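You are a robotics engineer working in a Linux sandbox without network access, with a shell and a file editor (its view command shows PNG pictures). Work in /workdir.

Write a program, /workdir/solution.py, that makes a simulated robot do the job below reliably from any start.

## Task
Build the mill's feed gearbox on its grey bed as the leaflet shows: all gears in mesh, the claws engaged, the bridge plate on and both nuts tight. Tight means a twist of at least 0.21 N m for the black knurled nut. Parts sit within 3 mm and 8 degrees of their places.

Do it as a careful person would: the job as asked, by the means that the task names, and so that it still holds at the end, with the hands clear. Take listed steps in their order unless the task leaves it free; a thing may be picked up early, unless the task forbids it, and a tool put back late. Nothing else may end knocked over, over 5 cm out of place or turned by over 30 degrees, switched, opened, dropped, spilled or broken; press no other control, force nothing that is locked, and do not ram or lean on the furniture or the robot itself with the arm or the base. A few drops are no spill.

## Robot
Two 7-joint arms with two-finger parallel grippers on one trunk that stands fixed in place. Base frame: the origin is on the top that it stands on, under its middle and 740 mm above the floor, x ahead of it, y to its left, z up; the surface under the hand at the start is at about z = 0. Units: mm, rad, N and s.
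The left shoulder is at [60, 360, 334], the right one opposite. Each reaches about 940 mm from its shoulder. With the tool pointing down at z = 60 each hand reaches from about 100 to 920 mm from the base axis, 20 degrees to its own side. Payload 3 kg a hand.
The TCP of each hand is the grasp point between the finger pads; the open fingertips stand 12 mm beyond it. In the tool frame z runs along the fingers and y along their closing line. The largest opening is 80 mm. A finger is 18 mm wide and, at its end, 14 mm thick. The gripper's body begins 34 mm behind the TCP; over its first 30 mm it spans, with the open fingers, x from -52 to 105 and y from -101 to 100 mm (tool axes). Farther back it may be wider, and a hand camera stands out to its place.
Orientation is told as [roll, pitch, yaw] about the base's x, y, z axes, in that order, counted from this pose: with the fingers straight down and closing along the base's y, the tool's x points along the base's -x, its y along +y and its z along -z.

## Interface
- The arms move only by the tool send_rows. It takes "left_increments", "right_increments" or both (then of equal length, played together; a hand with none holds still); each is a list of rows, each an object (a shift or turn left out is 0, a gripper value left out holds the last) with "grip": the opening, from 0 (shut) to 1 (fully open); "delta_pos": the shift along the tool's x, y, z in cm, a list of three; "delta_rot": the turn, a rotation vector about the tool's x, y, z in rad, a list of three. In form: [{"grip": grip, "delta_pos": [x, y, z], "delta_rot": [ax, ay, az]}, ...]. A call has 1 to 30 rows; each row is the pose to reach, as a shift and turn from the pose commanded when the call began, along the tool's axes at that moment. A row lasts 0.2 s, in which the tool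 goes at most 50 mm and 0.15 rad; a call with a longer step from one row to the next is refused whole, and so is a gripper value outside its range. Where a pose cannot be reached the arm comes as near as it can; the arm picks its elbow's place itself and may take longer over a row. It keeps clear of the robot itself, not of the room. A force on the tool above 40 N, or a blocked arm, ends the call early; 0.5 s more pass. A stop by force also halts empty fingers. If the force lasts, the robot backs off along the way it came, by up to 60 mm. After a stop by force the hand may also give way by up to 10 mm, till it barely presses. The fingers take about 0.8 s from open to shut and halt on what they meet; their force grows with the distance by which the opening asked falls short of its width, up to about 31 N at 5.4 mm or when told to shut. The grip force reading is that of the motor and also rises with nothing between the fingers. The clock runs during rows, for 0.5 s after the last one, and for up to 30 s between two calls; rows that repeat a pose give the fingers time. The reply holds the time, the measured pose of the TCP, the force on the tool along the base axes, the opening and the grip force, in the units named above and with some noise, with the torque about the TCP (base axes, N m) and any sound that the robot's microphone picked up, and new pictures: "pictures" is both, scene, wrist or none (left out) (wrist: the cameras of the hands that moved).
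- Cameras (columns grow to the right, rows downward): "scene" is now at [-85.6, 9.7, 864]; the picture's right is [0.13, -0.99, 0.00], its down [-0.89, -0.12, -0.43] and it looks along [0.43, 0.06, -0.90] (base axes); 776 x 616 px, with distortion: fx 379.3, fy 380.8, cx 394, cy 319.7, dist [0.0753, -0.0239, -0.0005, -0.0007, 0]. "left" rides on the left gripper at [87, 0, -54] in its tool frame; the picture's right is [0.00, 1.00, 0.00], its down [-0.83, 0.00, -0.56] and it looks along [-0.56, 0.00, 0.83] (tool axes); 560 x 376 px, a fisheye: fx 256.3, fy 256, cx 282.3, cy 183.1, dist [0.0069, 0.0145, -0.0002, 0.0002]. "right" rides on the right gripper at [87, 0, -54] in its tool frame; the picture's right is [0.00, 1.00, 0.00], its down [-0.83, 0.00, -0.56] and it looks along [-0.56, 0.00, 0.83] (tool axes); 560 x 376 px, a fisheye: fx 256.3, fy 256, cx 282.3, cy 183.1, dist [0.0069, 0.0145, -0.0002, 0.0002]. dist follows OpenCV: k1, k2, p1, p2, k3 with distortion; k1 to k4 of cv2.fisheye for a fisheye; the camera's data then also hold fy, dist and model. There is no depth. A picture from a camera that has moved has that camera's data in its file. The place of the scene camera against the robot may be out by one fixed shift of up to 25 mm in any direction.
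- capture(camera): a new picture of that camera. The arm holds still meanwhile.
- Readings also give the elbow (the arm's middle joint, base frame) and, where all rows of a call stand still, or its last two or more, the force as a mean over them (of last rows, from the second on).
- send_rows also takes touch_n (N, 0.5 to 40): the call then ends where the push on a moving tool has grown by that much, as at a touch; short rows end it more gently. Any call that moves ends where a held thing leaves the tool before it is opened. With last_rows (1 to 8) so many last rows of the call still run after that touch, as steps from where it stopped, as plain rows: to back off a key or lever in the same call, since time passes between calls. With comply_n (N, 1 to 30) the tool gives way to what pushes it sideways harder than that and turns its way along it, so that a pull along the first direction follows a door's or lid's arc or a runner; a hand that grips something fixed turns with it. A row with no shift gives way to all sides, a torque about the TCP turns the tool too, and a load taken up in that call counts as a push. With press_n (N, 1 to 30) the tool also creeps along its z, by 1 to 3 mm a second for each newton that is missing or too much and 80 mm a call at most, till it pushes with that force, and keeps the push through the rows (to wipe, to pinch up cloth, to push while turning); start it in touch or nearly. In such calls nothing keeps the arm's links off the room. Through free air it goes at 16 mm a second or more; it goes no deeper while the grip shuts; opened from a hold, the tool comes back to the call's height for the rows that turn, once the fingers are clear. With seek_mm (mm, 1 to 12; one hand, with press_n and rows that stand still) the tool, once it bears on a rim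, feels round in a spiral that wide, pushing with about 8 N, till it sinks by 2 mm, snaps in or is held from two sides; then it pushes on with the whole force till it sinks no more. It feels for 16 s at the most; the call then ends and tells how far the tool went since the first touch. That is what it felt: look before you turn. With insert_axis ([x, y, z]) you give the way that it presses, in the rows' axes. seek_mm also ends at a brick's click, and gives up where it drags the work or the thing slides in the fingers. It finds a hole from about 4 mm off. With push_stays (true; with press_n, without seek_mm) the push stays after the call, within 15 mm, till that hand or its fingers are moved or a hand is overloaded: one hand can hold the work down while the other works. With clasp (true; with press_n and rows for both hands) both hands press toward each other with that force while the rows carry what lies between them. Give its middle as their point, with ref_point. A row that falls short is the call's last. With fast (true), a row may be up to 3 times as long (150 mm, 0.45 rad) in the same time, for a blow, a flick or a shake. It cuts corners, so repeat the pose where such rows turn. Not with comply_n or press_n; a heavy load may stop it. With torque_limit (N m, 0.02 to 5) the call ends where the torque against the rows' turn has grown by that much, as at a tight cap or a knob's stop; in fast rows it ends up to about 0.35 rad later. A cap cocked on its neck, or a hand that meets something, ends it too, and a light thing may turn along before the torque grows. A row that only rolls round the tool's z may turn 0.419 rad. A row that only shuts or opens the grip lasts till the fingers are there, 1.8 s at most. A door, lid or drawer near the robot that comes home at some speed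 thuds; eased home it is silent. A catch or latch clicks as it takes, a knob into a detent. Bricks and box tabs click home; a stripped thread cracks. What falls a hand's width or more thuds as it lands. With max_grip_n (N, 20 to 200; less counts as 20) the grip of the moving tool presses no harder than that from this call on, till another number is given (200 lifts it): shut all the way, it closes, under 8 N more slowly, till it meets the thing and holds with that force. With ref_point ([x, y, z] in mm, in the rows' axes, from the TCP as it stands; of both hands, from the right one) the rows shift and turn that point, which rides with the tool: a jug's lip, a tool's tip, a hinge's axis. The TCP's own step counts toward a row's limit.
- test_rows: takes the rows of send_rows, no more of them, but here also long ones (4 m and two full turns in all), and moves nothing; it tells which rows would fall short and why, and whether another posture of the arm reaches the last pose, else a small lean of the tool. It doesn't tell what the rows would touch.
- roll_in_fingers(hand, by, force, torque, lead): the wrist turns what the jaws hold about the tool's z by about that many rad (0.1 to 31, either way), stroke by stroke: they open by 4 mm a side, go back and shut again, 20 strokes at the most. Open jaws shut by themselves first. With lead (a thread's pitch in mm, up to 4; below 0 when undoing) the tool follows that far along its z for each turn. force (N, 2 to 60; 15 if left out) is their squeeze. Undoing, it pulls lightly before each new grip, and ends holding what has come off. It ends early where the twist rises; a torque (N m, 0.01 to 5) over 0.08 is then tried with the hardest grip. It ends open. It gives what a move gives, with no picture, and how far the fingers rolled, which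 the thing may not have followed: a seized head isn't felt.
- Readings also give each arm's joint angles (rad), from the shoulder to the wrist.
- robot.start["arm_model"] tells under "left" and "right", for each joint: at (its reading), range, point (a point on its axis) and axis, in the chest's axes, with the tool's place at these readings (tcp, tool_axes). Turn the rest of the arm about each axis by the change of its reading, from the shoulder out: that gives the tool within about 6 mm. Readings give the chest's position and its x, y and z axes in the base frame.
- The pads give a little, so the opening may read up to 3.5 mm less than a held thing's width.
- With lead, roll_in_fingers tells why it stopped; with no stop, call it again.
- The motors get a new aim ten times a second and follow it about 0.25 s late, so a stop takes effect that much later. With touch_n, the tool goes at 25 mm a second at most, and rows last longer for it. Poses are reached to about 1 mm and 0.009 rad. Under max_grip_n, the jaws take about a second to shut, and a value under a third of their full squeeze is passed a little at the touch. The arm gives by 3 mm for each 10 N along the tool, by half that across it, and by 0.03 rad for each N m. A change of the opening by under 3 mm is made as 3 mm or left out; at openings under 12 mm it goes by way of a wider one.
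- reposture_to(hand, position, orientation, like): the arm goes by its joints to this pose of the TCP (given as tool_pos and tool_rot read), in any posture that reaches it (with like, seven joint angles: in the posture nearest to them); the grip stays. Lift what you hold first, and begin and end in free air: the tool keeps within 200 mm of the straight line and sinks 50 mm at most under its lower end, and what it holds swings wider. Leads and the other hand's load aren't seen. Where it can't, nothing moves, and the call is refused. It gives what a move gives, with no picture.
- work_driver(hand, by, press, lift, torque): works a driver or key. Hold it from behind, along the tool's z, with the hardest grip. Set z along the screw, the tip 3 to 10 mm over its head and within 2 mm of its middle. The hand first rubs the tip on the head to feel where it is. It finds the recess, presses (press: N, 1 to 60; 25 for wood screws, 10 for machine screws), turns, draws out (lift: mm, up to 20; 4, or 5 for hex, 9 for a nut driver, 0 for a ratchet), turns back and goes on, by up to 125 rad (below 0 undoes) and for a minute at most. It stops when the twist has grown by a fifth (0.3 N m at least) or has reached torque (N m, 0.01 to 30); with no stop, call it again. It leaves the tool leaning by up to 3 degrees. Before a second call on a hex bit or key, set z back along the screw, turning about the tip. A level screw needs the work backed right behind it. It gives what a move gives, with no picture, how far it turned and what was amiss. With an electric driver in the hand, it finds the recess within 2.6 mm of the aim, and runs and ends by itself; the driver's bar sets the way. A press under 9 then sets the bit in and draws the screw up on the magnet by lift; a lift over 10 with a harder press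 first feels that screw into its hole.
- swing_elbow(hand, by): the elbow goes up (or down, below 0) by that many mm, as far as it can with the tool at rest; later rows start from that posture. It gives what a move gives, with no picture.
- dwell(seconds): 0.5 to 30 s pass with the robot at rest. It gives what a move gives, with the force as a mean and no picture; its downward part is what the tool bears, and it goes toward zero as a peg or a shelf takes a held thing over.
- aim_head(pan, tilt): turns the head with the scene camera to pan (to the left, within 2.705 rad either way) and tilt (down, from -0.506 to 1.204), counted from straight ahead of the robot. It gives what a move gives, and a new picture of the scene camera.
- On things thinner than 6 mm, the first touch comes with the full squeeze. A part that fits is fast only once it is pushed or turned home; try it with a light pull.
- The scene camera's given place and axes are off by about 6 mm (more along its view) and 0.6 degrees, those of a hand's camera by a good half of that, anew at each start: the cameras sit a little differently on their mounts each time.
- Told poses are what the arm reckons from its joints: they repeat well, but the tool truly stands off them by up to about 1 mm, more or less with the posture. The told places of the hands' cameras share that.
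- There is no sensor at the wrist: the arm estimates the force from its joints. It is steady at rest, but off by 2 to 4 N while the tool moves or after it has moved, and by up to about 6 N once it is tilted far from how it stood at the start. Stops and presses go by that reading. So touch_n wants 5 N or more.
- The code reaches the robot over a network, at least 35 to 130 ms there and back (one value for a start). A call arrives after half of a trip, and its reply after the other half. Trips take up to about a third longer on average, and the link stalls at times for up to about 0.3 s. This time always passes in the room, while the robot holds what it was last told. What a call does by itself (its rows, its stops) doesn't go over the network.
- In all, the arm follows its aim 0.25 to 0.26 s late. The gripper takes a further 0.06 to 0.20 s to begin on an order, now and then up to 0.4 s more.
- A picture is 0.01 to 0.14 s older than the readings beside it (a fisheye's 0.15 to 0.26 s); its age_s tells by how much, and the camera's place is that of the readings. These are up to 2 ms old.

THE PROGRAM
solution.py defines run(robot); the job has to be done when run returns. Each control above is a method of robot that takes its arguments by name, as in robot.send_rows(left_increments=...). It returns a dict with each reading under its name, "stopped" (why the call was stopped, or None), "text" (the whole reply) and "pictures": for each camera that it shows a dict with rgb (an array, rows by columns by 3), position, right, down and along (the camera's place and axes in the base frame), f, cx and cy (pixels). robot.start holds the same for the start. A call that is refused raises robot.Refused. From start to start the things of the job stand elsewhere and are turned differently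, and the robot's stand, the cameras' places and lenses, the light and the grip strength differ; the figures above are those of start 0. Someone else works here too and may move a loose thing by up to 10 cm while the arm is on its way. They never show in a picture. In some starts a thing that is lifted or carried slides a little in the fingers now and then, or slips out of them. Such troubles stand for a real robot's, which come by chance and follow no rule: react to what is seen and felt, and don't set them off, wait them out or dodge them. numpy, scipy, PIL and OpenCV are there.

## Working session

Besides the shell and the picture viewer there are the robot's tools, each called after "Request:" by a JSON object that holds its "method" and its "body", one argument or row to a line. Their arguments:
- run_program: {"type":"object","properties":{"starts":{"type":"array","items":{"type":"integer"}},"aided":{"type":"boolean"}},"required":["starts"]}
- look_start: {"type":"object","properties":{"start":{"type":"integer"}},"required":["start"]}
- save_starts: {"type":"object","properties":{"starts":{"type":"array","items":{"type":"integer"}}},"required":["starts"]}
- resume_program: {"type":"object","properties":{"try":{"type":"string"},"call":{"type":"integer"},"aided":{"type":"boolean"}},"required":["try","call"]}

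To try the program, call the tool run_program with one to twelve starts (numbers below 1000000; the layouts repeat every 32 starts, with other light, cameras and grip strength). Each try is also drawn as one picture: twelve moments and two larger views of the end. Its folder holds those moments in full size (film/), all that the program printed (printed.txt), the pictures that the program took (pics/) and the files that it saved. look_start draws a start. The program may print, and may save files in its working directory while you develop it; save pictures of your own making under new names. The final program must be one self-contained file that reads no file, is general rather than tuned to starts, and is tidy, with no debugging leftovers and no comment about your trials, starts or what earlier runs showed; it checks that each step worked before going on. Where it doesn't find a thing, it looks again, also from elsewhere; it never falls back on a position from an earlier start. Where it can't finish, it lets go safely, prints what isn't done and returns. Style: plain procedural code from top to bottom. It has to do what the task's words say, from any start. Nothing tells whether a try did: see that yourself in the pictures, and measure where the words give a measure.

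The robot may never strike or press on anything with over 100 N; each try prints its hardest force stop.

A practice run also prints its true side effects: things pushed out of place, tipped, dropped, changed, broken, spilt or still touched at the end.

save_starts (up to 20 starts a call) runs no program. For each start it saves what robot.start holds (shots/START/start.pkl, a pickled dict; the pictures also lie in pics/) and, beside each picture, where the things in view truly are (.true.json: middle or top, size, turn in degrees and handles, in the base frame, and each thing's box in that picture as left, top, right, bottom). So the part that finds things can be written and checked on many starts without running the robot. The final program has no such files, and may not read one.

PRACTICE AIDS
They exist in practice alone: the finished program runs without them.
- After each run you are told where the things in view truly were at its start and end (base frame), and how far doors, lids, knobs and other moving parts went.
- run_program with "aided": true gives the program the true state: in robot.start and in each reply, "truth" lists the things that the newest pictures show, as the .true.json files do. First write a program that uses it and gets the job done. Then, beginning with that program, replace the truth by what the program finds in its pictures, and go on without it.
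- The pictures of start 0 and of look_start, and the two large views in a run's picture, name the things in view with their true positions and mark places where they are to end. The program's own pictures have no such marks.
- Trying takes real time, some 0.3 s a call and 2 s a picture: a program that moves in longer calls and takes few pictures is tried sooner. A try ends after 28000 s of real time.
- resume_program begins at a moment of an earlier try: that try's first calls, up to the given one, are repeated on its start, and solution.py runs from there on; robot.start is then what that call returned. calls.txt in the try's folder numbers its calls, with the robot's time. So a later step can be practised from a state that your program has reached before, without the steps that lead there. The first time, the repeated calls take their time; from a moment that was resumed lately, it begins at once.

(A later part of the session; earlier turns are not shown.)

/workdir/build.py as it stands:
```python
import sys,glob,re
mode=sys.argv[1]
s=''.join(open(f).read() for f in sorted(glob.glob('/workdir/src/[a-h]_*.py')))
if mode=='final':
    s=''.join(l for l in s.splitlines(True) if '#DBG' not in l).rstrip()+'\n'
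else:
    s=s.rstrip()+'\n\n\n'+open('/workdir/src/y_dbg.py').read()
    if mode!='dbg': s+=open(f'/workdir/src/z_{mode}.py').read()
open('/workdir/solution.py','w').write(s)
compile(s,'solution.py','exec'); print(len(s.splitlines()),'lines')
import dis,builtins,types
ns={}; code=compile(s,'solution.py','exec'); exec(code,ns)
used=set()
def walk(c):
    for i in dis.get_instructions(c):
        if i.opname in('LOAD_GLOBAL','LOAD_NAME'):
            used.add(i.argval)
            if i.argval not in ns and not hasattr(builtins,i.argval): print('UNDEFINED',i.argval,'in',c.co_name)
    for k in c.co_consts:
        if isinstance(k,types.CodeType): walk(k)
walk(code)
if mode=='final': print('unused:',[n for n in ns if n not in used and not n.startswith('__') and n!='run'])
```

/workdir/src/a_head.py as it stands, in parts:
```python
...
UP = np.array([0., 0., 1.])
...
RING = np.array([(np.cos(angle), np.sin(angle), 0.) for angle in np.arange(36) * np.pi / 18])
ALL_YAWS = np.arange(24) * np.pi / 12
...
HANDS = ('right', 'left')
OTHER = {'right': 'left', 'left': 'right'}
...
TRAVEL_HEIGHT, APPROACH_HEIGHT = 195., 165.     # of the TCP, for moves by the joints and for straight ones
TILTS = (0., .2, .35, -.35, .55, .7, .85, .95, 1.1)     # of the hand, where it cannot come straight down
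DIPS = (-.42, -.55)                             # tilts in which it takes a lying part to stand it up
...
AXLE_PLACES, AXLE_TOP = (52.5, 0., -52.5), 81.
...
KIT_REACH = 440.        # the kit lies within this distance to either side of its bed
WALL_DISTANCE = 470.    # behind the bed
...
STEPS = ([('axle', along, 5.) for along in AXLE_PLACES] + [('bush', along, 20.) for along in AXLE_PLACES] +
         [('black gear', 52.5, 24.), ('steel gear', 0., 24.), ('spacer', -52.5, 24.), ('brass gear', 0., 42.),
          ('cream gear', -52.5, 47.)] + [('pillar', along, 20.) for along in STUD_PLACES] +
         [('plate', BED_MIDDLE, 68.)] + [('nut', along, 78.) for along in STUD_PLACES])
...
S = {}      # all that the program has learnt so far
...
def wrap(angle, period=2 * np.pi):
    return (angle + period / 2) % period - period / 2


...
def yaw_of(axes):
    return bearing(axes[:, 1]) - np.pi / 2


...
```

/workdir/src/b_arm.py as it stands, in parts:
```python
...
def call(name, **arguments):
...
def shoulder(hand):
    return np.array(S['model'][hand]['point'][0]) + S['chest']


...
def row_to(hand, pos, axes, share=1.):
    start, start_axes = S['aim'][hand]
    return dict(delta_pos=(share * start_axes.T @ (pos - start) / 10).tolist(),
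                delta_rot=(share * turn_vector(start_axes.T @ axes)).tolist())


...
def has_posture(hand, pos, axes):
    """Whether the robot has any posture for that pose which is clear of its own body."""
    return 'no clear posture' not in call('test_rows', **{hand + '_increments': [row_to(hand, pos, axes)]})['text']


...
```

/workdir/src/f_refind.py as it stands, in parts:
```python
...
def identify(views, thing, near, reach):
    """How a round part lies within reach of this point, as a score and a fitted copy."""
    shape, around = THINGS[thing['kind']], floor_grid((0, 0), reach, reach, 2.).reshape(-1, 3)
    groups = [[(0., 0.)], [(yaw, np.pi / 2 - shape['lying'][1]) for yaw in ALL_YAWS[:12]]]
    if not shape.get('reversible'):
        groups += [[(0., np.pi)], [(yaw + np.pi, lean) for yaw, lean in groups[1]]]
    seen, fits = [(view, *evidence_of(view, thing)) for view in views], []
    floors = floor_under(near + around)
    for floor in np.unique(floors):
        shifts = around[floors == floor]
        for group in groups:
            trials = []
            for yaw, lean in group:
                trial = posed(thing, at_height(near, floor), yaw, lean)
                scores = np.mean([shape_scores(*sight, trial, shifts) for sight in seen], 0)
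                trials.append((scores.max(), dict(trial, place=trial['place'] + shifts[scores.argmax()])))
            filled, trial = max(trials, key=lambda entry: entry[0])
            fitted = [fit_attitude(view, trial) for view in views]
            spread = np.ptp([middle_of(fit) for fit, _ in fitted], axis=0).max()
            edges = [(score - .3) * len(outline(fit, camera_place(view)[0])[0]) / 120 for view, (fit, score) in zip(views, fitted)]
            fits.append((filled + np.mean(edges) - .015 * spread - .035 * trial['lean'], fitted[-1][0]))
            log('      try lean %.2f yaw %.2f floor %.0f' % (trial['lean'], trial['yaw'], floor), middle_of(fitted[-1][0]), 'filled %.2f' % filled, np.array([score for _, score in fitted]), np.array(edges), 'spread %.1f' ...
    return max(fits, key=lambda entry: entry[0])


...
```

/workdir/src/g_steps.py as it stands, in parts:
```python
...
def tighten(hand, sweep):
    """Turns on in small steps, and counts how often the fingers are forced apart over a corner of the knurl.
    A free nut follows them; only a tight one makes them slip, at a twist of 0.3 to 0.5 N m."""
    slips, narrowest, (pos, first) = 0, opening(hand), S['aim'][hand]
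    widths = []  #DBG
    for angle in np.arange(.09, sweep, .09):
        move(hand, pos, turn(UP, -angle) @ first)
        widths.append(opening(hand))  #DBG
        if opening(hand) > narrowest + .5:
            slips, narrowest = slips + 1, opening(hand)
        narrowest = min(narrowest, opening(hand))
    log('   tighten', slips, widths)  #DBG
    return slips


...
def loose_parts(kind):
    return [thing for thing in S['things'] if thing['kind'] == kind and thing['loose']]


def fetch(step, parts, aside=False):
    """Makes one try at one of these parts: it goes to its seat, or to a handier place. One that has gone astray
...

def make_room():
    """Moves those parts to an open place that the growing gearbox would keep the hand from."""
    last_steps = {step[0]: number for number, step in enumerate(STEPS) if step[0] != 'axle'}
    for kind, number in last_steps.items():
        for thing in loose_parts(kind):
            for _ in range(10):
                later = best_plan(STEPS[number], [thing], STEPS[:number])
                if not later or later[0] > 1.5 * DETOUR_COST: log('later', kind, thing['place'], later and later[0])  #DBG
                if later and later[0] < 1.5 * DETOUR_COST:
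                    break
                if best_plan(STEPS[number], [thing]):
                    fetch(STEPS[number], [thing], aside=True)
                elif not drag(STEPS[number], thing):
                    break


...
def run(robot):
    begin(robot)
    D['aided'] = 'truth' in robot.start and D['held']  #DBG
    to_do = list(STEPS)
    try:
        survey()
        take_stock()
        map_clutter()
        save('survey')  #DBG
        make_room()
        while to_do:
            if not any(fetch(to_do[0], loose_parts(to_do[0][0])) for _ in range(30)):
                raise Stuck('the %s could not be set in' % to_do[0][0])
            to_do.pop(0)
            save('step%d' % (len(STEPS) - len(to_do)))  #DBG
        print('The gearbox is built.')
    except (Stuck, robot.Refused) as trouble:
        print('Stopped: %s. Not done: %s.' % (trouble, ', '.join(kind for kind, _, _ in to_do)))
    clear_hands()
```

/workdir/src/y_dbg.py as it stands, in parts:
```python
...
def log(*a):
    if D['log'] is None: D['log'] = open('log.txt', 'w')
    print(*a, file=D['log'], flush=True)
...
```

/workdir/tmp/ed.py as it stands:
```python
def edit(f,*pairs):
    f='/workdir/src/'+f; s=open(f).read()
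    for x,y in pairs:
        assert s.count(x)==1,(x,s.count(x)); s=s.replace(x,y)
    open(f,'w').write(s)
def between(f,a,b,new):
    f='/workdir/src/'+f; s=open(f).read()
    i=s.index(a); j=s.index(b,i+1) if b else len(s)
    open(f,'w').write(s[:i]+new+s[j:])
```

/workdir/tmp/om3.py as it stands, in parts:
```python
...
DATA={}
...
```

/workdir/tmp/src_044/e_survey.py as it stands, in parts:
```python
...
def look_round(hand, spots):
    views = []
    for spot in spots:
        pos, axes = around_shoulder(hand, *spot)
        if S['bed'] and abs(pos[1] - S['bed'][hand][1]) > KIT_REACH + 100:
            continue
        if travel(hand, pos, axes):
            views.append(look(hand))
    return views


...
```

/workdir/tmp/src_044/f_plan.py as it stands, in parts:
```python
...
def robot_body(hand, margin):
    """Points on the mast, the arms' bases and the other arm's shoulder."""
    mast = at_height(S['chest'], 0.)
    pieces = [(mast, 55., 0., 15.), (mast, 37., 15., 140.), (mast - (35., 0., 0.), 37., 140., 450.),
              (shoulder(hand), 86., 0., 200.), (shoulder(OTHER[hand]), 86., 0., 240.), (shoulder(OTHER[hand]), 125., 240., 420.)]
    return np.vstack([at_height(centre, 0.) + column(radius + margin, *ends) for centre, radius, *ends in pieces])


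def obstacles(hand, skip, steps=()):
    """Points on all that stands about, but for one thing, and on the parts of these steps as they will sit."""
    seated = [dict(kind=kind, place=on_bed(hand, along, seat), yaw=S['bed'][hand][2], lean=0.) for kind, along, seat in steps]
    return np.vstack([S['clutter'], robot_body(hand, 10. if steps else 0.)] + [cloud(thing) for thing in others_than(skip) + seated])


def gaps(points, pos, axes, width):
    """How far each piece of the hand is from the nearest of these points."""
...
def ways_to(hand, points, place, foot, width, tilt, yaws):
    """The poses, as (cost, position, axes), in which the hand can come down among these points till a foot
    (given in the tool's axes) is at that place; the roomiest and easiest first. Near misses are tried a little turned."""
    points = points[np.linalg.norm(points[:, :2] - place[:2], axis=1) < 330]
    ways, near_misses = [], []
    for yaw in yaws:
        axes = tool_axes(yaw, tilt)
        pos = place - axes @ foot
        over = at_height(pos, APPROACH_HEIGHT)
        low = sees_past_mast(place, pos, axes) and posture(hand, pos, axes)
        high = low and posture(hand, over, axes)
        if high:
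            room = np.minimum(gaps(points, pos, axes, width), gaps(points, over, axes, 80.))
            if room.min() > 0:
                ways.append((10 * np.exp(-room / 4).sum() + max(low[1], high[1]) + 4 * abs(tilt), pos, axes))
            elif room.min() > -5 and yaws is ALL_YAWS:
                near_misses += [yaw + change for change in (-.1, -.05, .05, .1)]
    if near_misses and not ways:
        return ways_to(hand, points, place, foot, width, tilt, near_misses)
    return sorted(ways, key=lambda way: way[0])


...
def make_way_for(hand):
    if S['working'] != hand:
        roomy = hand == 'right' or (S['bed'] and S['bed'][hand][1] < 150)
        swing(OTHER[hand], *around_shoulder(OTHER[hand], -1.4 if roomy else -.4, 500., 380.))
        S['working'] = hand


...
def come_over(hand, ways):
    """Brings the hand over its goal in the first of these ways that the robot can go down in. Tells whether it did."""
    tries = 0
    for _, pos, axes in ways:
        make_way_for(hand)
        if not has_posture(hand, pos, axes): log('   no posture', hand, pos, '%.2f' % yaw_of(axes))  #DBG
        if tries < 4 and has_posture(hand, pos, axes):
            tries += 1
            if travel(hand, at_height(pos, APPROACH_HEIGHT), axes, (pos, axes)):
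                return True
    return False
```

```bash
cd /workdir; cat tmp/g.sh; cat tmp/ed.py; cat tmp/seq.py; cat tmp/mock.py; cat src/y_dbg.py; cat src/z_drop.py
```

```text
for d in "$@"; do echo == $d; grep -E "LET FALL|DROPPED|CANDIDATE|FAILED|MOVED|put down|refused|ON PIN|turned|STOP|SOUND|SLID|PLATE|lean [1-9].* cost" $d/log.txt | grep -v "it sank and bears" | sed 's/; the commanded pose.*//; s/stopped in row [0-9]* ([a-z]* hand)://; s/1\.5707963267948966/1.57/; s/3\.141592653589793/3.14/; s/  */ /g' | cut -c1-170 | head -${N:-40}; done
def edit(f,*pairs):
    f='/workdir/src/'+f; s=open(f).read()
    for x,y in pairs:
        assert s.count(x)==1,(x,s.count(x)); s=s.replace(x,y)
    open(f,'w').write(s)
def between(f,a,b,new):
    f='/workdir/src/'+f; s=open(f).read()
    i=s.index(a); j=s.index(b,i+1) if b else len(s)
    open(f,'w').write(s[:i]+new+s[j:])
exec(open('/workdir/tmp/mock.py').read())
import glob,re,collections
L=collections.defaultdict(list)
for f in sorted(glob.glob('/workdir/runs/0[3-9]*/survey.state')):
    m=re.search(r'runs/(\d+)_start(\d+)',f); L[int(m[2])%32].append(f)
def d(p,th): return '%s %s '%(th['kind'][:6],th['place'][:2].round())+('NONE' if p is None else '%.0f %s t%.2f%s'%(p[0],p[2][0],p[3]['tilt'],'' if p[4] else ' detour'))
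for k in ([int(a) for a in sys.argv[1:]] or sorted(L)):
    load(L[k][-1]); S['held']=None; S['unreached']=set(); out=[]; t0=time.time()
    for kind,n in {s[0]:n for n,s in enumerate(STEPS) if s[0]!='axle'}.items():
        for th in loose_parts(kind):
            p=best_plan(STEPS[n],[th],STEPS[:n])
            if not p or p[0]>30:
                now=best_plan(STEPS[n],[th]); out.append('EARLY '+d(p,th)+' now '+d(now,th))
                if now: th['place']=free_places(now[2],th,obstacles(now[2],th,STEPS[:-3]),[0.])[0][0]; th['yaw']=0.
    for step in STEPS:
        p=best_plan(step,loose_parts(step[0])); th=p[1] if p else loose_parts(step[0])[0]
        if not p or p[0]>16 or not p[4]: out.append(d(p,th))
        th.update(place=on_bed(S['hands'][0],step[1],step[2]),yaw=S['bed'][S['hands'][0]][2],loose=False)
    print('L%d'%k,'%.0fs'%(time.time()-t0),'; '.join(out),flush=True)
import sys,pickle,time
exec(open('/workdir/solution.py').read())
log=print
def load(path):
    S.clear(); S.update(pickle.load(open(path,'rb'))); S['reading']={}; S['views']=[]
def show(p): return p and ('%.1f'%p[0],p[2],p[3]['name'],'later',np.array(p[3]['later']),p[4])
np.set_printoptions(precision=2, suppress=True, linewidth=200)
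D = dict(n=0, tag='v', truth={}, log=None, held=False, aided=False)
def log(*a):
    if D['log'] is None: D['log'] = open('log.txt', 'w')
    print(*a, file=D['log'], flush=True)
def keep(hand, picture):
    r = S['reading']
    for t in r.get('truth') or []:
        D['truth'][(t['name'], *t['centre'][:2])] = t
    pickle.dump(dict(pic=picture, truth=r.get('truth'), pose=pose(hand), hand=hand, mount=S['mount'][hand], bed=S['bed'].get(hand), info=D.get('info'),
                     things=S['things'], mat=S['mat'].get(hand),
                     r={k: v for k, v in r.items() if k not in ('pictures', 'truth')}), open(f"v{D['n']:03d}_{D['tag']}.pkl", 'wb'))
    D['n'] += 1


NM={'flanged bush':'bush','short spacer':'spacer','blue pillar':'pillar','black knurled nut':'nut','bridge plate':'plate','steel axle':'axle','axle stand':'stand'}
def terr(thing, T=None):
    T = T or D['truth'].values()
    return min([apart(middle_of(thing), t['centre']) for t in T if NM.get(t['name'], t['name']) == thing['kind']] or [-1])
def save(name):
    log('SAVE', name, 't', S['reading']['t'])
    pickle.dump({k: v for k, v in S.items() if k not in ('robot', 'views', 'reading')}, open(name + '.state', 'wb'))
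def restore(robot, path):
    S.update(pickle.load(open('/workdir/runs/' + path + '.state', 'rb')), robot=robot, reading=robot.start, views=[])


def tr(goal, kind):
    return [(t['centre'],t['foot_top_z'],t['tilt'],t['yaw']) for t in S['reading'].get('truth') or [] if apart(t['centre'],goal)<12 and NM.get(t['name'],t['name'])==kind]
def held_error(hand):
    kind=S['held']['thing']['kind']; pos,axes=pose(hand)
    T=[t for t in S['reading'].get('truth') or [] if NM.get(t['name'],t['name'])==kind and np.linalg.norm(t['centre']-pos)<90]
    if T:
        e=turn(UP,yaw_of(axes)).T@(T[0]['centre']-place_of(hand,S['held']['foot'])-UP*height_of(kind)/2)
        log('   SLID' if np.abs(e).max()>1.8 or T[0]['tilt']>1.5 and kind!='steel gear' else '   held',kind,e,'tilt',T[0]['tilt'],'width %.1f'%(opening(hand)-S['held']['width']))


def lost_truth(thing):
    known = [o for o in others_than(thing) if o['kind'] == thing['kind']]
    return [(t['centre'], t['tilt']) for t in S['reading'].get('truth') or [] if NM.get(t['name'], t['name']) == thing['kind'] and all(apart(t['centre'], middle_of(o)) > 8 for o in known)]


_rise = rise
RNG = np.random.default_rng()
P_DROP = .45
def rise(hand, z=APPROACH_HEIGHT):
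    held = S['held']
    if held and not held.get('judged'):
        held['judged'] = True
        thing = held['thing']
        if not thing.get('was_dropped') and RNG.random() < P_DROP:
            thing['was_dropped'] = True
            pos = S['aim'][hand][0]
            up = RNG.uniform(15, 110)
            log('LET FALL', thing['kind'], 'from %.0f' % up)
            move(hand, at_height(pos, pos[2] + up))
            if up > 25 and RNG.random() < .4:
                move(hand, S['aim'][hand][0] + 12 * heading(RNG.uniform(0, 7)))
            S['held'] = None
            set_opening(hand, held['width'] + 4)
            S['held'] = held
            set_opening(hand, 0.)
    _rise(hand, z)
```

```bash
cd /workdir && cat tmp/om.py; echo ------; cat tmp/om3.py; echo -----; cat src/z_t6.py src/z_t7.py; ls runs/046* runs/047*
```

```text
exec(open('/workdir/tmp/mock.py').read())
import collections,re
cases=[('046_start124','045_start124'),('046_start140','045_start140'),('046_start122','042_start122')]
texts=collections.Counter()
for o,s in cases:
    out=pickle.load(open(f'/workdir/runs/{o}/oracle.pkl','rb')); load(f'/workdir/runs/{s}/survey.state')
    G=collections.defaultdict(lambda:[' ']*36)
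    for kind,hand,tilt,yaw,pos,axes,text in out:
        texts[re.sub(r'[-\d.]+','#',text)[:260]]+=1
        th=min(loose_parts(kind),key=lambda t:apart(t['place'],pos))
        pts=np.vstack([S['clutter']]+[cloud(t) for t in others_than(th) if t['kind']!='axle'])
        free=gaps(pts,pos,axes,THINGS[kind]['grips'][0][0]+10).min()>0
        mine=posture(hand,pos,axes) is not None
        body=gaps(robot_body(hand,0.),pos,axes,38.).min()>0
        ok='no clear posture' not in text
        c='.' if not ok else ('O' if mine and body else 'B' if mine else 'P')
        if not ok and mine and body: c='X'
        G[kind,hand,tilt][int(round(yaw/np.pi*18))]=c if free else c.lower()
    for k,v in G.items():
        if set(v)-set(' .'): print('%-7s %-5s %5.2f |%s|'%(*k,''.join(v)))
for t,n in texts.most_common(8): print(n,t)
------
exec(open('/workdir/tmp/mock.py').read())
import collections,re
load('/workdir/runs/045_start124/survey.state')
DATA={}
for s in (124,140,122,128):
    d=pickle.load(open(f'/workdir/runs/047_start{s}/oracle.pkl','rb'))
    for e in d:
        e['axes']=tool_axes(e['yaw'],e['tilt']); e['pos']=at_height(e['centre']+(e['r']-.5)*heading(e['ang']),e['z'])
        e['mine']=posture(e['hand'],e['pos']-3*heading(e['ang']),e['axes']) is not None
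    DATA[d[0]['mode']]=d
if __name__=='__main__':
  exec(open('/workdir/tmp/plot.py').read()); ims=[]
  for m,d in DATA.items():
    print(m,len(d),sum(e['mine'] for e in d),collections.Counter(re.search(r': ([^;]*);',e['text'].split('(',1)[1])[1] if e['text'] else '' for e in d).most_common(4))
    body=np.vstack([at_height(d[0]['centre'],z) for z in np.arange(0,330,4.)])
    rows=[]
    for e in d:
        if not e['mine']: continue
        inner=e['opening']/2
        pieces=np.array([[(-9, inner, -10), (9, inner + 14, 12)],[(-11, inner, -34), (11, inner + 28, -10)],[(-31, 0, -100), (31, 45, -34)],[(-31, 45, -100), (31, 102, -34)],[(-53, 0, -100), (-31, 40, -44)],[(31, 0, -100), (106, 18, -42)],[(-60, 0, -260), (60, 60, -100)]])
        loc=((body-e['pos'])@e['axes'])[:,None]; loc[...,1]=abs(loc[...,1])
        dd=np.linalg.norm(np.maximum(np.maximum(pieces[:,0]-loc,loc-pieces[:,1]),0),axis=2)
        i,k=np.unravel_index(dd.argmin(),dd.shape); rows.append((k,dd.min(),body[i,2],e['ang'],e['opening']))
    rows=np.array(rows)
    G=[rows[rows[:,0]==k] for k in range(7)]
    ims.append(np.vstack([plot([(r[:,2],r[:,1]) for r in G],(0,350),(0,160),'mode %d by height'%m,ys=20),plot([(r[:,3],r[:,1]) for r in G],(-2,2),(0,160),'by bearing',ys=20,xs=.5)]))
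  cv2.imwrite('/workdir/tmp/m.png',np.hstack(ims))
-----
import re
CASES=[('042_start122','nut',(165,313)),('042_start124','bush',(70,250)),('042_start140','spacer',(184,290)),('042_start140','pillar',(214,377))]
def run(robot):
    begin(robot); out=[]; shown=set()
    restore(robot,'042_start122/survey'); S['aim']={h:pose(h) for h in HANDS}; S['working']=None; S['bed']={h:np.array([267.,0.,1.57]) for h in HANDS}; S['things']=[]
    for hand in HANDS:
        log(travel(hand,*around_shoulder(hand,.9,450.,250.)), pose('left')[0], pose('right')[0])
        for path,kind,near in CASES:
            st=pickle.load(open('/workdir/runs/%s/survey.state'%path,'rb'))
            th=[t for t in st['things'] if t['kind']==kind and apart(t['place'],near)<6][0]
            pts=np.vstack([cloud(t) for t in st['things'] if t is not th]); body=robot_body(hand)
            for tilt in (-.55,-.35,0.,.35,.55,.7,.85,.95,1.1,1.25,1.45):
                h0=THINGS[kind]['grips'][0][1]; sin,cos=abs(np.sin(tilt)),np.cos(tilt)
                z=max(h0+9*sin+12*cos-12,least_height(tilt)); line=''
                for yaw in ALL_YAWS:
                    axes=tool_axes(yaw,tilt); pos=th['place']+z*UP+max(12*sin-9*cos,0)*np.sign(tilt)*heading(yaw)
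                    gb=gaps(body,pos,axes,40.).min(); gt=gaps(pts,pos,axes,40.).min()
                    c=np.hypot(*(pos-150*axes[:,2]-shoulder('left'))[:2])
                    if c<135: line+=' '; continue
                    t=call('test_rows',**{hand+'_increments':[row_to(hand,pos,axes)]})['text']
                    k='Y' if 'fall short' not in t else 'n' if 'no clear posture' in t or 'no posture' in t else 'A' if 'another posture' in t else '?'
                    if k not in shown: shown.add(k); log(k,t[:600])
                    line+= k if k not in 'YA' or gt>0 else k.lower() if k=='Y' else 'a'
                    out.append((path,kind,hand,tilt,yaw,pos,k,gb,gt,bool(posture(hand,pos,axes)),t))
                log(hand,kind,'%5.2f'%tilt,'z %.0f'%z,'|'+line+'|')
    pickle.dump(out,open('probe.pkl','wb'))


def run(robot):
    begin(robot)
    rng = np.random.default_rng()
    x0 = [t['centre'] for t in robot.start['truth'] if 'plate' in t['name']][0][0]
    mode = {335: 0, 392: 1, 387: 2, 503: 3}[int(round(x0))]
    hand = 'right' if mode in (0, 3) else 'left'
    make_way_for(hand)
    travel(hand, *around_shoulder(hand, .6, 420., 280.))
    centre = at_height(S['chest'] if mode == 2 else shoulder('left'), 0.)
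    out = []
    def ask(pos, axes):
        return call('test_rows', **{hand + '_increments': [row_to(hand, pos, axes)]})['text']
    for n in range(380):
        if n % 95 == 0:
            set_opening(hand, 80. if n % 190 else 30.)
        while True:
            ang = rng.uniform(-1.2, 1.9) if mode == 2 else rng.uniform(-1.9, .5 if mode != 1 else 1.6)
            tilt, z = rng.uniform(-.6, 1.25), rng.uniform(15, 80) if mode != 3 and rng.random() < .7 else rng.uniform(80, 200)
            yaw = rng.uniform(0, 2 * np.pi) if abs(tilt) < .4 else ang + rng.uniform(-1.3, 1.3) + np.pi * (tilt < 0)
            axes = tool_axes(yaw, tilt)
            far = at_height(centre + 280 * heading(ang), z)
            if posture(hand, far, axes) and 'no clear' not in ask(far, axes):
                break
        lo, hi, text = 24., 280., ''
        for _ in range(8):
            mid = (lo + hi) / 2
            t = ask(at_height(centre + mid * heading(ang), z), axes)
            if 'no clear' in t: lo, text = mid, t
            else: hi = mid
        out.append(dict(mode=mode, hand=hand, ang=ang, tilt=tilt, yaw=yaw, z=z, r=hi, text=text, opening=opening(hand), centre=centre,
                        other=S['reading'][OTHER[hand] + '_joint angles']))
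        pickle.dump(out, open('oracle.pkl', 'wb'))
    print(len(out))
runs/046_start122:
calls.txt
film
film.png
oracle.pkl
pics
printed.txt
solution.py

runs/046_start124:
calls.txt
film
film.png
oracle.pkl
pics
printed.txt
solution.py

runs/046_start140:
calls.txt
film
film.png
oracle.pkl
pics
printed.txt
solution.py

runs/047_start122:
calls.txt
film
film.png
oracle.pkl
pics
printed.txt
solution.py

runs/047_start124:
calls.txt
film
film.png
oracle.pkl
pics
printed.txt
solution.py

runs/047_start128:
calls.txt
film
film.png
oracle.pkl
pics
printed.txt
solution.py

runs/047_start140:
calls.txt
film
film.png
oracle.pkl
pics
printed.txt
solution.py
```

```bash
cd /workdir && cp -r src tmp/src_045 && cat > tmp/e1.py <<'E'
exec(open('/workdir/tmp/ed.py').read())
between('f_plan.py',"        [(-31, 0, -100), (31, 45, -34)],","    ], np.float32)",
"""        [(-20, 0, -100), (31, 102, -34)],               # body
        [(-31, 0, -100), (31, 50, -52)],                # palm
        [(-53, 0, -100), (-20, 18, -42)],               # plug
        [(31, 0, -100), (106, 18, -42)],                # camera
        [(-46, 0, -125), (46, 46, -100)],               # flange
        [(-60, 0, -260), (60, 60, -125)],               # wrist
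""")
E
python3 tmp/e1.py && python3 build.py dbg && cat > tmp/om4.py <<'E'
exec(open('/workdir/tmp/om3.py').read().split("if __name__")[0])
for m,d in DATA.items():
    print('mode',m)
    d=[e for e in d if e['mine']]
    c=d[0]['centre']
    for z0,z1 in ((0,15),(15,35),(35,80),(80,120),(120,150),(150,180),(180,240),(240,300),(300,420)):
        Rs=[]
        for e in d:
            lo,hi=0.,200.
            for _ in range(8):
                R=(lo+hi)/2
                pts=c+np.vstack([r*RING+z*UP for z in np.arange(z0,z1+.1,5.) for r in (R,R*.7,R*.3)])
                if gaps(pts,e['pos'],e['axes'],e['opening']).min()>0: lo=R
                else: hi=R
            Rs.append(lo)
        print('  z',z0,z1,np.percentile(Rs,[0,2,5,10,25,50]).round())
E
python3 tmp/om4.py
```

```text
1846 lines
mode 0
  z 0 15 [ 88. 148. 172. 198. 199. 199.]
  z 15 35 [ 88. 104. 119. 142. 186. 199.]
  z 35 80 [ 87.  91.  95. 100. 106. 145.]
  z 80 120 [ 87.  91.  93.  96. 101. 110.]
  z 120 150 [ 62.  76.  90.  93.  99. 106.]
  z 150 180 [ 55.  61.  72.  88. 100. 111.]
  z 180 240 [ 51.  59.  67.  75.  97. 121.]
  z 240 300 [ 47.  60.  69.  82. 108. 136.]
  z 300 420 [ 37.  73.  86.  99. 130. 171.]
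mode 1
  z 0 15 [ 64.  95. 115. 167. 199. 199.]
  z 15 35 [ 62.  91. 100. 111. 147. 199.]
  z 35 80 [ 84.  88.  92.  96. 102. 109.]
  z 80 120 [ 82.  86.  89.  91.  96. 108.]
  z 120 150 [ 73.  80.  83.  87.  96. 109.]
  z 150 180 [ 64.  67.  77.  84.  97. 112.]
  z 180 240 [ 67.  73.  78.  83. 107. 133.]
  z 240 300 [ 67.  76.  81. 101. 176. 199.]
  z 300 420 [ 67.  93. 102. 189. 199. 199.]
mode 2
  z 0 15 [ 36.  49.  74. 104. 199. 199.]
  z 15 35 [ 36.  45.  50.  53.  74. 199.]
  z 35 80 [15. 25. 27. 31. 38. 55.]
  z 80 120 [ 0.  9. 12. 16. 26. 38.]
  z 120 150 [ 0.  2.  5.  9. 16. 34.]
  z 150 180 [ 0.  0.  0.  3. 16. 34.]
  z 180 240 [ 0.  0.  0.  0. 10. 39.]
  z 240 300 [ 0.  0.  0.  0. 12. 65.]
  z 300 420 [  0.   0.   0.   0.  39. 121.]
mode 3
  z 0 15 [199. 199. 199. 199. 199. 199.]
  z 15 35 [199. 199. 199. 199. 199. 199.]
  z 35 80 [102. 142. 173. 199. 199. 199.]
  z 80 120 [ 93. 102. 104. 109. 152. 199.]
  z 120 150 [ 73.  89.  94.  99. 104. 143.]
  z 150 180 [ 56.  66.  73.  82.  94. 106.]
  z 180 240 [48. 54. 59. 63. 79. 95.]
  z 240 300 [ 37.  52.  59.  65.  83. 107.]
  z 300 420 [ 38.  51.  72.  84. 102. 126.]
```

```bash
cd /workdir && cat > tmp/e1.py <<'E'
exec(open('/workdir/tmp/ed.py').read())
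edit('g_steps.py',("narrowest + .5","narrowest + .4"),
("""        make_room()
        while to_do:
            if not any(fetch(to_do[0], loose_parts(to_do[0][0])) for _ in range(30)):""",
"""        while to_do:
            if len(STEPS) - len(to_do) in (0, len(AXLE_PLACES)):
                make_room()
            if not any(fetch(to_do[0], loose_parts(to_do[0][0])) for _ in range(40)):"""),
("            for _ in range(10):\n                later","            for _ in range(20):\n                later"))
edit('a_head.py',("TILTS = (0., .2, .35, -.35, .55, .7, .85, .95, 1.1)     #","TILTS = (0., .2, .35, -.35, .5, .6, .7, .8, .9, 1., 1.1)    #"))
edit('e_survey.py',("""        if S['bed'] and abs(pos[1] - S['bed'][hand][1]) > KIT_REACH + 100:
            continue
""","""        if S['bed']:
            pos[0] = min(pos[0], S['bed'][hand][0] + WALL_DISTANCE - 150)
            if abs(pos[1] - S['bed'][hand][1]) > KIT_REACH + 100:
                continue
"""))
edit('f_refind.py',("for yaw in ALL_YAWS[:12]]]","for yaw in ALL_YAWS[6:18]]]"))
edit('f_plan.py',
("""              (shoulder(hand), 86., 0., 200.), (shoulder(OTHER[hand]), 86., 0., 240.), (shoulder(OTHER[hand]), 125., 240., 420.)]
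""","""              (shoulder(OTHER[hand]), 100., 240., 420.)]
    pieces += [(shoulder(arm), *piece) for arm in HANDS for piece in ((88., 0., 140.), (62., 140., 240.))]
"""),
("robot_body(hand, 10. if steps else 0.)","robot_body(hand, 18. if steps else 0.)"),
("the roomiest and easiest first. Near misses are tried a little turned.","the roomiest and easiest first. Where there are few, finer turns are tried."),
("    ways, near_misses = [], []\n","    ways, finer = [], []\n"),
("""            elif room.min() > -5 and yaws is ALL_YAWS:
                near_misses += [yaw + change for change in (-.1, -.05, .05, .1)]
    if near_misses and not ways:
        return ways_to(hand, points, place, foot, width, tilt, near_misses)
""","""            if room.min() > -6 and yaws is ALL_YAWS:
                finer += [yaw + change for change in (-.1, -.05, .05, .1)]
    if finer and len(ways) < 6:
        ways += ways_to(hand, points, place, foot, width, tilt, finer)
"""),
("""    tries = 0
    for _, pos, axes in ways:
        make_way_for(hand)
        if not has_posture(hand, pos, axes): log('   no posture', hand, pos, '%.2f' % yaw_of(axes))  #DBG
        if tries < 4 and has_posture(hand, pos, axes):
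            tries += 1
""","""    tried = []
    for _, pos, axes in ways:
        make_way_for(hand)
        if len(tried) < 4 and all(abs(wrap(yaw_of(axes) - yaw)) > .12 for yaw in tried) and has_posture(hand, pos, axes):
            tried.append(yaw_of(axes))
"""))
edit('b_arm.py',("""    return 'no clear posture' not in call('test_rows', **{hand + '_increments': [row_to(hand, pos, axes)]})['text']
""","""    text = call('test_rows', **{hand + '_increments': [row_to(hand, pos, axes)]})['text']
    if 'no clear posture' in text: log('   no posture', hand, pos, '%.2f' % yaw_of(axes))  #DBG
    return 'no clear posture' not in text
"""))
E
python3 tmp/e1.py && python3 build.py dbg && nproc && ls runs/0[3-9]*/survey.state | sed 's/.*start//; s/\/.*//' | awk '{print $1%32}' | sort -n | uniq -c | awk '{printf "%s ", $2}'; echo; (for k in "0 1 2 3 4 5 6 7" "8 9 10 11 12 13 14 15" "16 17 18 19 20 21 22 23" "24 25 26 27 28 29 30 31"; do OMP_NUM_THREADS=1 timeout 550 python3 tmp/seq.py $k > tmp/seq_${k:0:2}.txt 2>&1 & done; wait); cat tmp/seq_*.txt
```

```text
1851 lines
2
0 1 2 3 4 5 6 7 8 9 10 11 12 13 14 15 16 17 18 19 20 21 22 23 24 25 26 27 28 29 30 31 
L16 9s 
L17 9s EARLY steel  [ 160. -465.] 41 r t0.80 detour now steel  [ 160. -465.] 18 r t0.70; EARLY plate [ 354. -167.] NONE now plate [ 354. -167.] 7 l t0.00
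L18 11s EARLY plate [348.  98.] NONE now plate [348.  98.] 10 l t0.00
L19 13s EARLY plate [ 364. -149.] NONE now plate [ 364. -149.] 5 l t0.00
L20 12s EARLY brass  [ 194. -334.] 33 r t1.00 detour now brass  [ 194. -334.] 8 l t-0.35; EARLY plate [ 348. -108.] NONE now plate [ 348. -108.] 10 r t0.00
L21 9s EARLY steel  [188. 291.] 33 l t0.80 detour now steel  [188. 291.] 18 l t0.70; EARLY brass  [108. 473.] NONE now brass  [108. 473.] 12 l t0.90; EARLY plate [362. 539.] NONE now plate [362. 539.] 8 l t0.00; EARLY nut [210. 607.] NONE now nut [210. 607.] 30 l t0.20 detour
L22 10s EARLY plate [ 362. -101.] NONE now plate [ 362. -101.] 5 r t0.00
L23 11s 
L24 11s steel  [  48. -200.] 18 l t0.00
L25 11s EARLY bush [168. 275.] NONE now bush [168. 275.] 12 r t-0.35; EARLY plate [350.  39.] NONE now plate [350.  39.] 9 l t0.00
L26 12s EARLY nut [166. 313.] NONE now nut [166. 313.] NONE; nut [166. 313.] NONE
L27 11s EARLY brass  [ 180. -320.] 37 r t1.00 detour now brass  [ 180. -320.] 13 r t0.90; EARLY plate [ 362. -102.] NONE now plate [ 362. -102.] 6 r t0.00
L28 11s EARLY bush [ 72. 249.] NONE now bush [ 72. 249.] 22 l t0.90; EARLY steel  [  94. -225.] NONE now steel  [  94. -225.] 5 l t-0.35; EARLY plate [336. -81.] NONE now plate [336. -81.] NONE; plate [336. -81.] NONE
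L29 9s 
L30 9s nut [ 292. -451.] 24 r t-0.35
L31 11s EARLY bush [194. 266.] 34 r t-0.35 now bush [194. 266.] 8 r t0.00bash: tmp/seq_${k:0:2}.txt: ambiguous redirect
bash: tmp/seq_${k:0:2}.txt: ambiguous redirect
```

```bash
cd /workdir && (OMP_NUM_THREADS=1 python3 tmp/seq.py 0 1 2 3 4 5 6 7 > tmp/seq_a.txt 2>&1 & OMP_NUM_THREADS=1 python3 tmp/seq.py 8 9 10 11 12 13 14 15 > tmp/seq_b.txt 2>&1; wait); cat tmp/seq_a.txt tmp/seq_b.txt; grep -nE "DRAG|dragged|on top|later|^\(" runs/045_start124/log.txt | cut -c1-170 | head -50; cat runs/045_start124/printed.txt; cat tmp/lay.py
```

```text
L0 12s spacer [242. -97.] 18 l t0.20
L1 10s 
L2 10s 
L3 10s 
L4 9s EARLY plate [340. -57.] NONE now plate [340. -57.] 19 r t0.00
L5 11s EARLY plate [342. -51.] NONE now plate [342. -51.] 17 r t0.00
L6 9s 
L7 8s 
L8 11s 
L9 9s 
L10 8s 
L11 9s 
L12 9s EARLY spacer [184. 290.] NONE now spacer [184. 290.] 9 r t-0.35; EARLY pillar [214. 376.] NONE now pillar [214. 376.] 34 l t0.80
L13 8s steel  [ 208. -397.] 25 r t0.80 detour
L14 8s 
L15 9s EARLY bush [134. 255.] NONE now bush [134. 255.] 23 l t0.90
21:later bush [ 72.   249.48   0.  ] None
22:later plate [336.   -80.52   0.  ] None
23:DRAG plate [336.   -80.52   0.  ] left ('drag', np.float64(0.0), 0.0, 0.0) cost 3.9 t 135.4
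28:   on top [0.06 0.21 0.2 ] [0.3, 1.1, 0.7] shift [30.  0.  0.]
29:   dragged [29.76  0.21  0.2 ] [-2.1, 1.0, 2.8] [([357.0, -81.0, 5.0], 0)]
32:later plate [356.6 -80.9   0. ] None
33:('plate', -7.5, 68.0) right (0.0, 0.0, 0.0, 44.0, 0) [356.6 -80.9   0. ] lean 0.00 cost 5.7 True t 203.9
41:('axle', 52.5, 5.0) right (0.0, 0.0, 0.0, 24.0, 0) [168.93  83.63   6.  ] lean 0.00 cost 1.0 True t 246.9
46:('axle', 0.0, 5.0) right (0.0, 0.0, 0.0, 24.0, 0) [156.   121.48   6.  ] lean 0.00 cost 1.0 True t 277.7
51:('axle', -52.5, 5.0) right (0.0, 0.0, 0.0, 24.0, 0) [143.07 159.33   6.  ] lean 0.00 cost 1.3 True t 304.6
56:('bush', 52.5, 20.0) left (0.0, 0.0, 0.0, 30.0, 0) [326.   167.48   0.  ] lean 0.00 cost 3.1 True t 332.6
65:('bush', 0.0, 20.0) left (0.0, 0.0, 0.0, 30.0, 0) [ 186.   -126.52    0.  ] lean 0.00 cost 3.5 True t 371.7
87:('bush', 0.0, 20.0) left (0.0, 0.0, 0.0, 30.0, 0) [166.48 -57.73   0.  ] lean 0.00 cost 3.1 True t 408.8
96:('bush', -52.5, 20.0) left (0.95, 0.0, 0.0, 30.0, -33) [ 72.   249.48   0.  ] lean 0.00 cost 15.0 True t 448.1
99:('bush', -52.5, 20.0) left (1.1, 0.0, 0.0, 30.0, -36) [ 72.   249.48   0.  ] lean 0.00 cost 32.8 True t 448.1
102:('bush', -52.5, 20.0) left (0.95, 0.0, 0.0, 30.0, -33) [ 72.   249.48   0.  ] lean 0.00 cost 15.0 True t 448.1
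105:('bush', -52.5, 20.0) left (1.1, 0.0, 0.0, 30.0, -36) [ 72.   249.48   0.  ] lean 0.00 cost 32.8 True t 448.1
108:('bush', -52.5, 20.0) left (0.95, 0.0, 0.0, 30.0, -33) [ 72.   249.48   0.  ] lean 0.00 cost 15.0 True t 448.1
111:('bush', -52.5, 20.0) left (1.1, 0.0, 0.0, 30.0, -36) [ 72.   249.48   0.  ] lean 0.00 cost 32.8 True t 448.1
114:('bush', -52.5, 20.0) left (0.95, 0.0, 0.0, 30.0, -33) [ 72.   249.48   0.  ] lean 0.00 cost 15.0 True t 448.1
117:('bush', -52.5, 20.0) left (1.1, 0.0, 0.0, 30.0, -36) [ 72.   249.48   0.  ] lean 0.00 cost 32.8 True t 448.1
120:('bush', -52.5, 20.0) left (0.95, 0.0, 0.0, 30.0, -33) [ 72.   249.48   0.  ] lean 0.00 cost 15.0 True t 448.1
123:('bush', -52.5, 20.0) left (1.1, 0.0, 0.0, 30.0, -36) [ 72.   249.48   0.  ] lean 0.00 cost 32.8 True t 448.1
126:('bush', -52.5, 20.0) left (0.95, 0.0, 0.0, 30.0, -33) [ 72.   249.48   0.  ] lean 0.00 cost 15.0 True t 448.1
129:('bush', -52.5, 20.0) left (1.1, 0.0, 0.0, 30.0, -36) [ 72.   249.48   0.  ] lean 0.00 cost 32.8 True t 448.1
132:('bush', -52.5, 20.0) left (0.95, 0.0, 0.0, 30.0, -33) [ 72.   249.48   0.  ] lean 0.00 cost 15.0 True t 448.1
135:('bush', -52.5, 20.0) left (1.1, 0.0, 0.0, 30.0, -36) [ 72.   249.48   0.  ] lean 0.00 cost 32.8 True t 448.1
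138:('bush', -52.5, 20.0) left (0.95, 0.0, 0.0, 30.0, -33) [ 72.   249.48   0.  ] lean 0.00 cost 15.0 True t 448.1
141:('bush', -52.5, 20.0) left (1.1, 0.0, 0.0, 30.0, -36) [ 72.   249.48   0.  ] lean 0.00 cost 32.8 True t 448.1
144:('bush', -52.5, 20.0) left (0.95, 0.0, 0.0, 30.0, -33) [ 72.   249.48   0.  ] lean 0.00 cost 15.0 True t 448.1
147:('bush', -52.5, 20.0) left (1.1, 0.0, 0.0, 30.0, -36) [ 72.   249.48   0.  ] lean 0.00 cost 32.8 True t 448.1
150:('bush', -52.5, 20.0) left (0.95, 0.0, 0.0, 30.0, -33) [ 72.   249.48   0.  ] lean 0.00 cost 15.0 True t 448.1
153:('bush', -52.5, 20.0) left (1.1, 0.0, 0.0, 30.0, -36) [ 72.   249.48   0.  ] lean 0.00 cost 32.8 True t 448.1
Stopped: the bush could not be set in. Not done: bush, black gear, steel gear, spacer, brass gear, cream gear, pillar, pillar, plate, nut, nut.
exec(open('/workdir/tmp/mock.py').read())
ims=[]
for path in sys.argv[1:]:
    load('/workdir/runs/%s/survey.state'%path)
    by=S['bed'][S['hands'][0]][1]; k=.9
    im=np.full((int(760*k),int(1100*k),3),255,np.uint8)
    def P(p): return (int((by+550-p[1])*k),int((700-p[0])*k))
    for p in S['clutter']: cv2.circle(im,P(p),1,(200,int(max(0,220-p[2]*2)),200),-1)
    for p in robot_body('left',0): cv2.circle(im,P(p),1,(150,150,150),-1)
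    for t in S['things']:
        cv2.polylines(im,[cv2.convexHull(np.array([P(p) for p in cloud(t)]))],True,(0,0,200) if t['loose'] else (0,0,0),1)
        cv2.putText(im,t['kind'][:5],P(t['place']),0,.4,(200,0,0))
    cv2.putText(im,path,(5,15),0,.5,(0,0,0)); ims.append(im)
cv2.imwrite('/workdir/tmp/m.png',np.vstack(ims))
```

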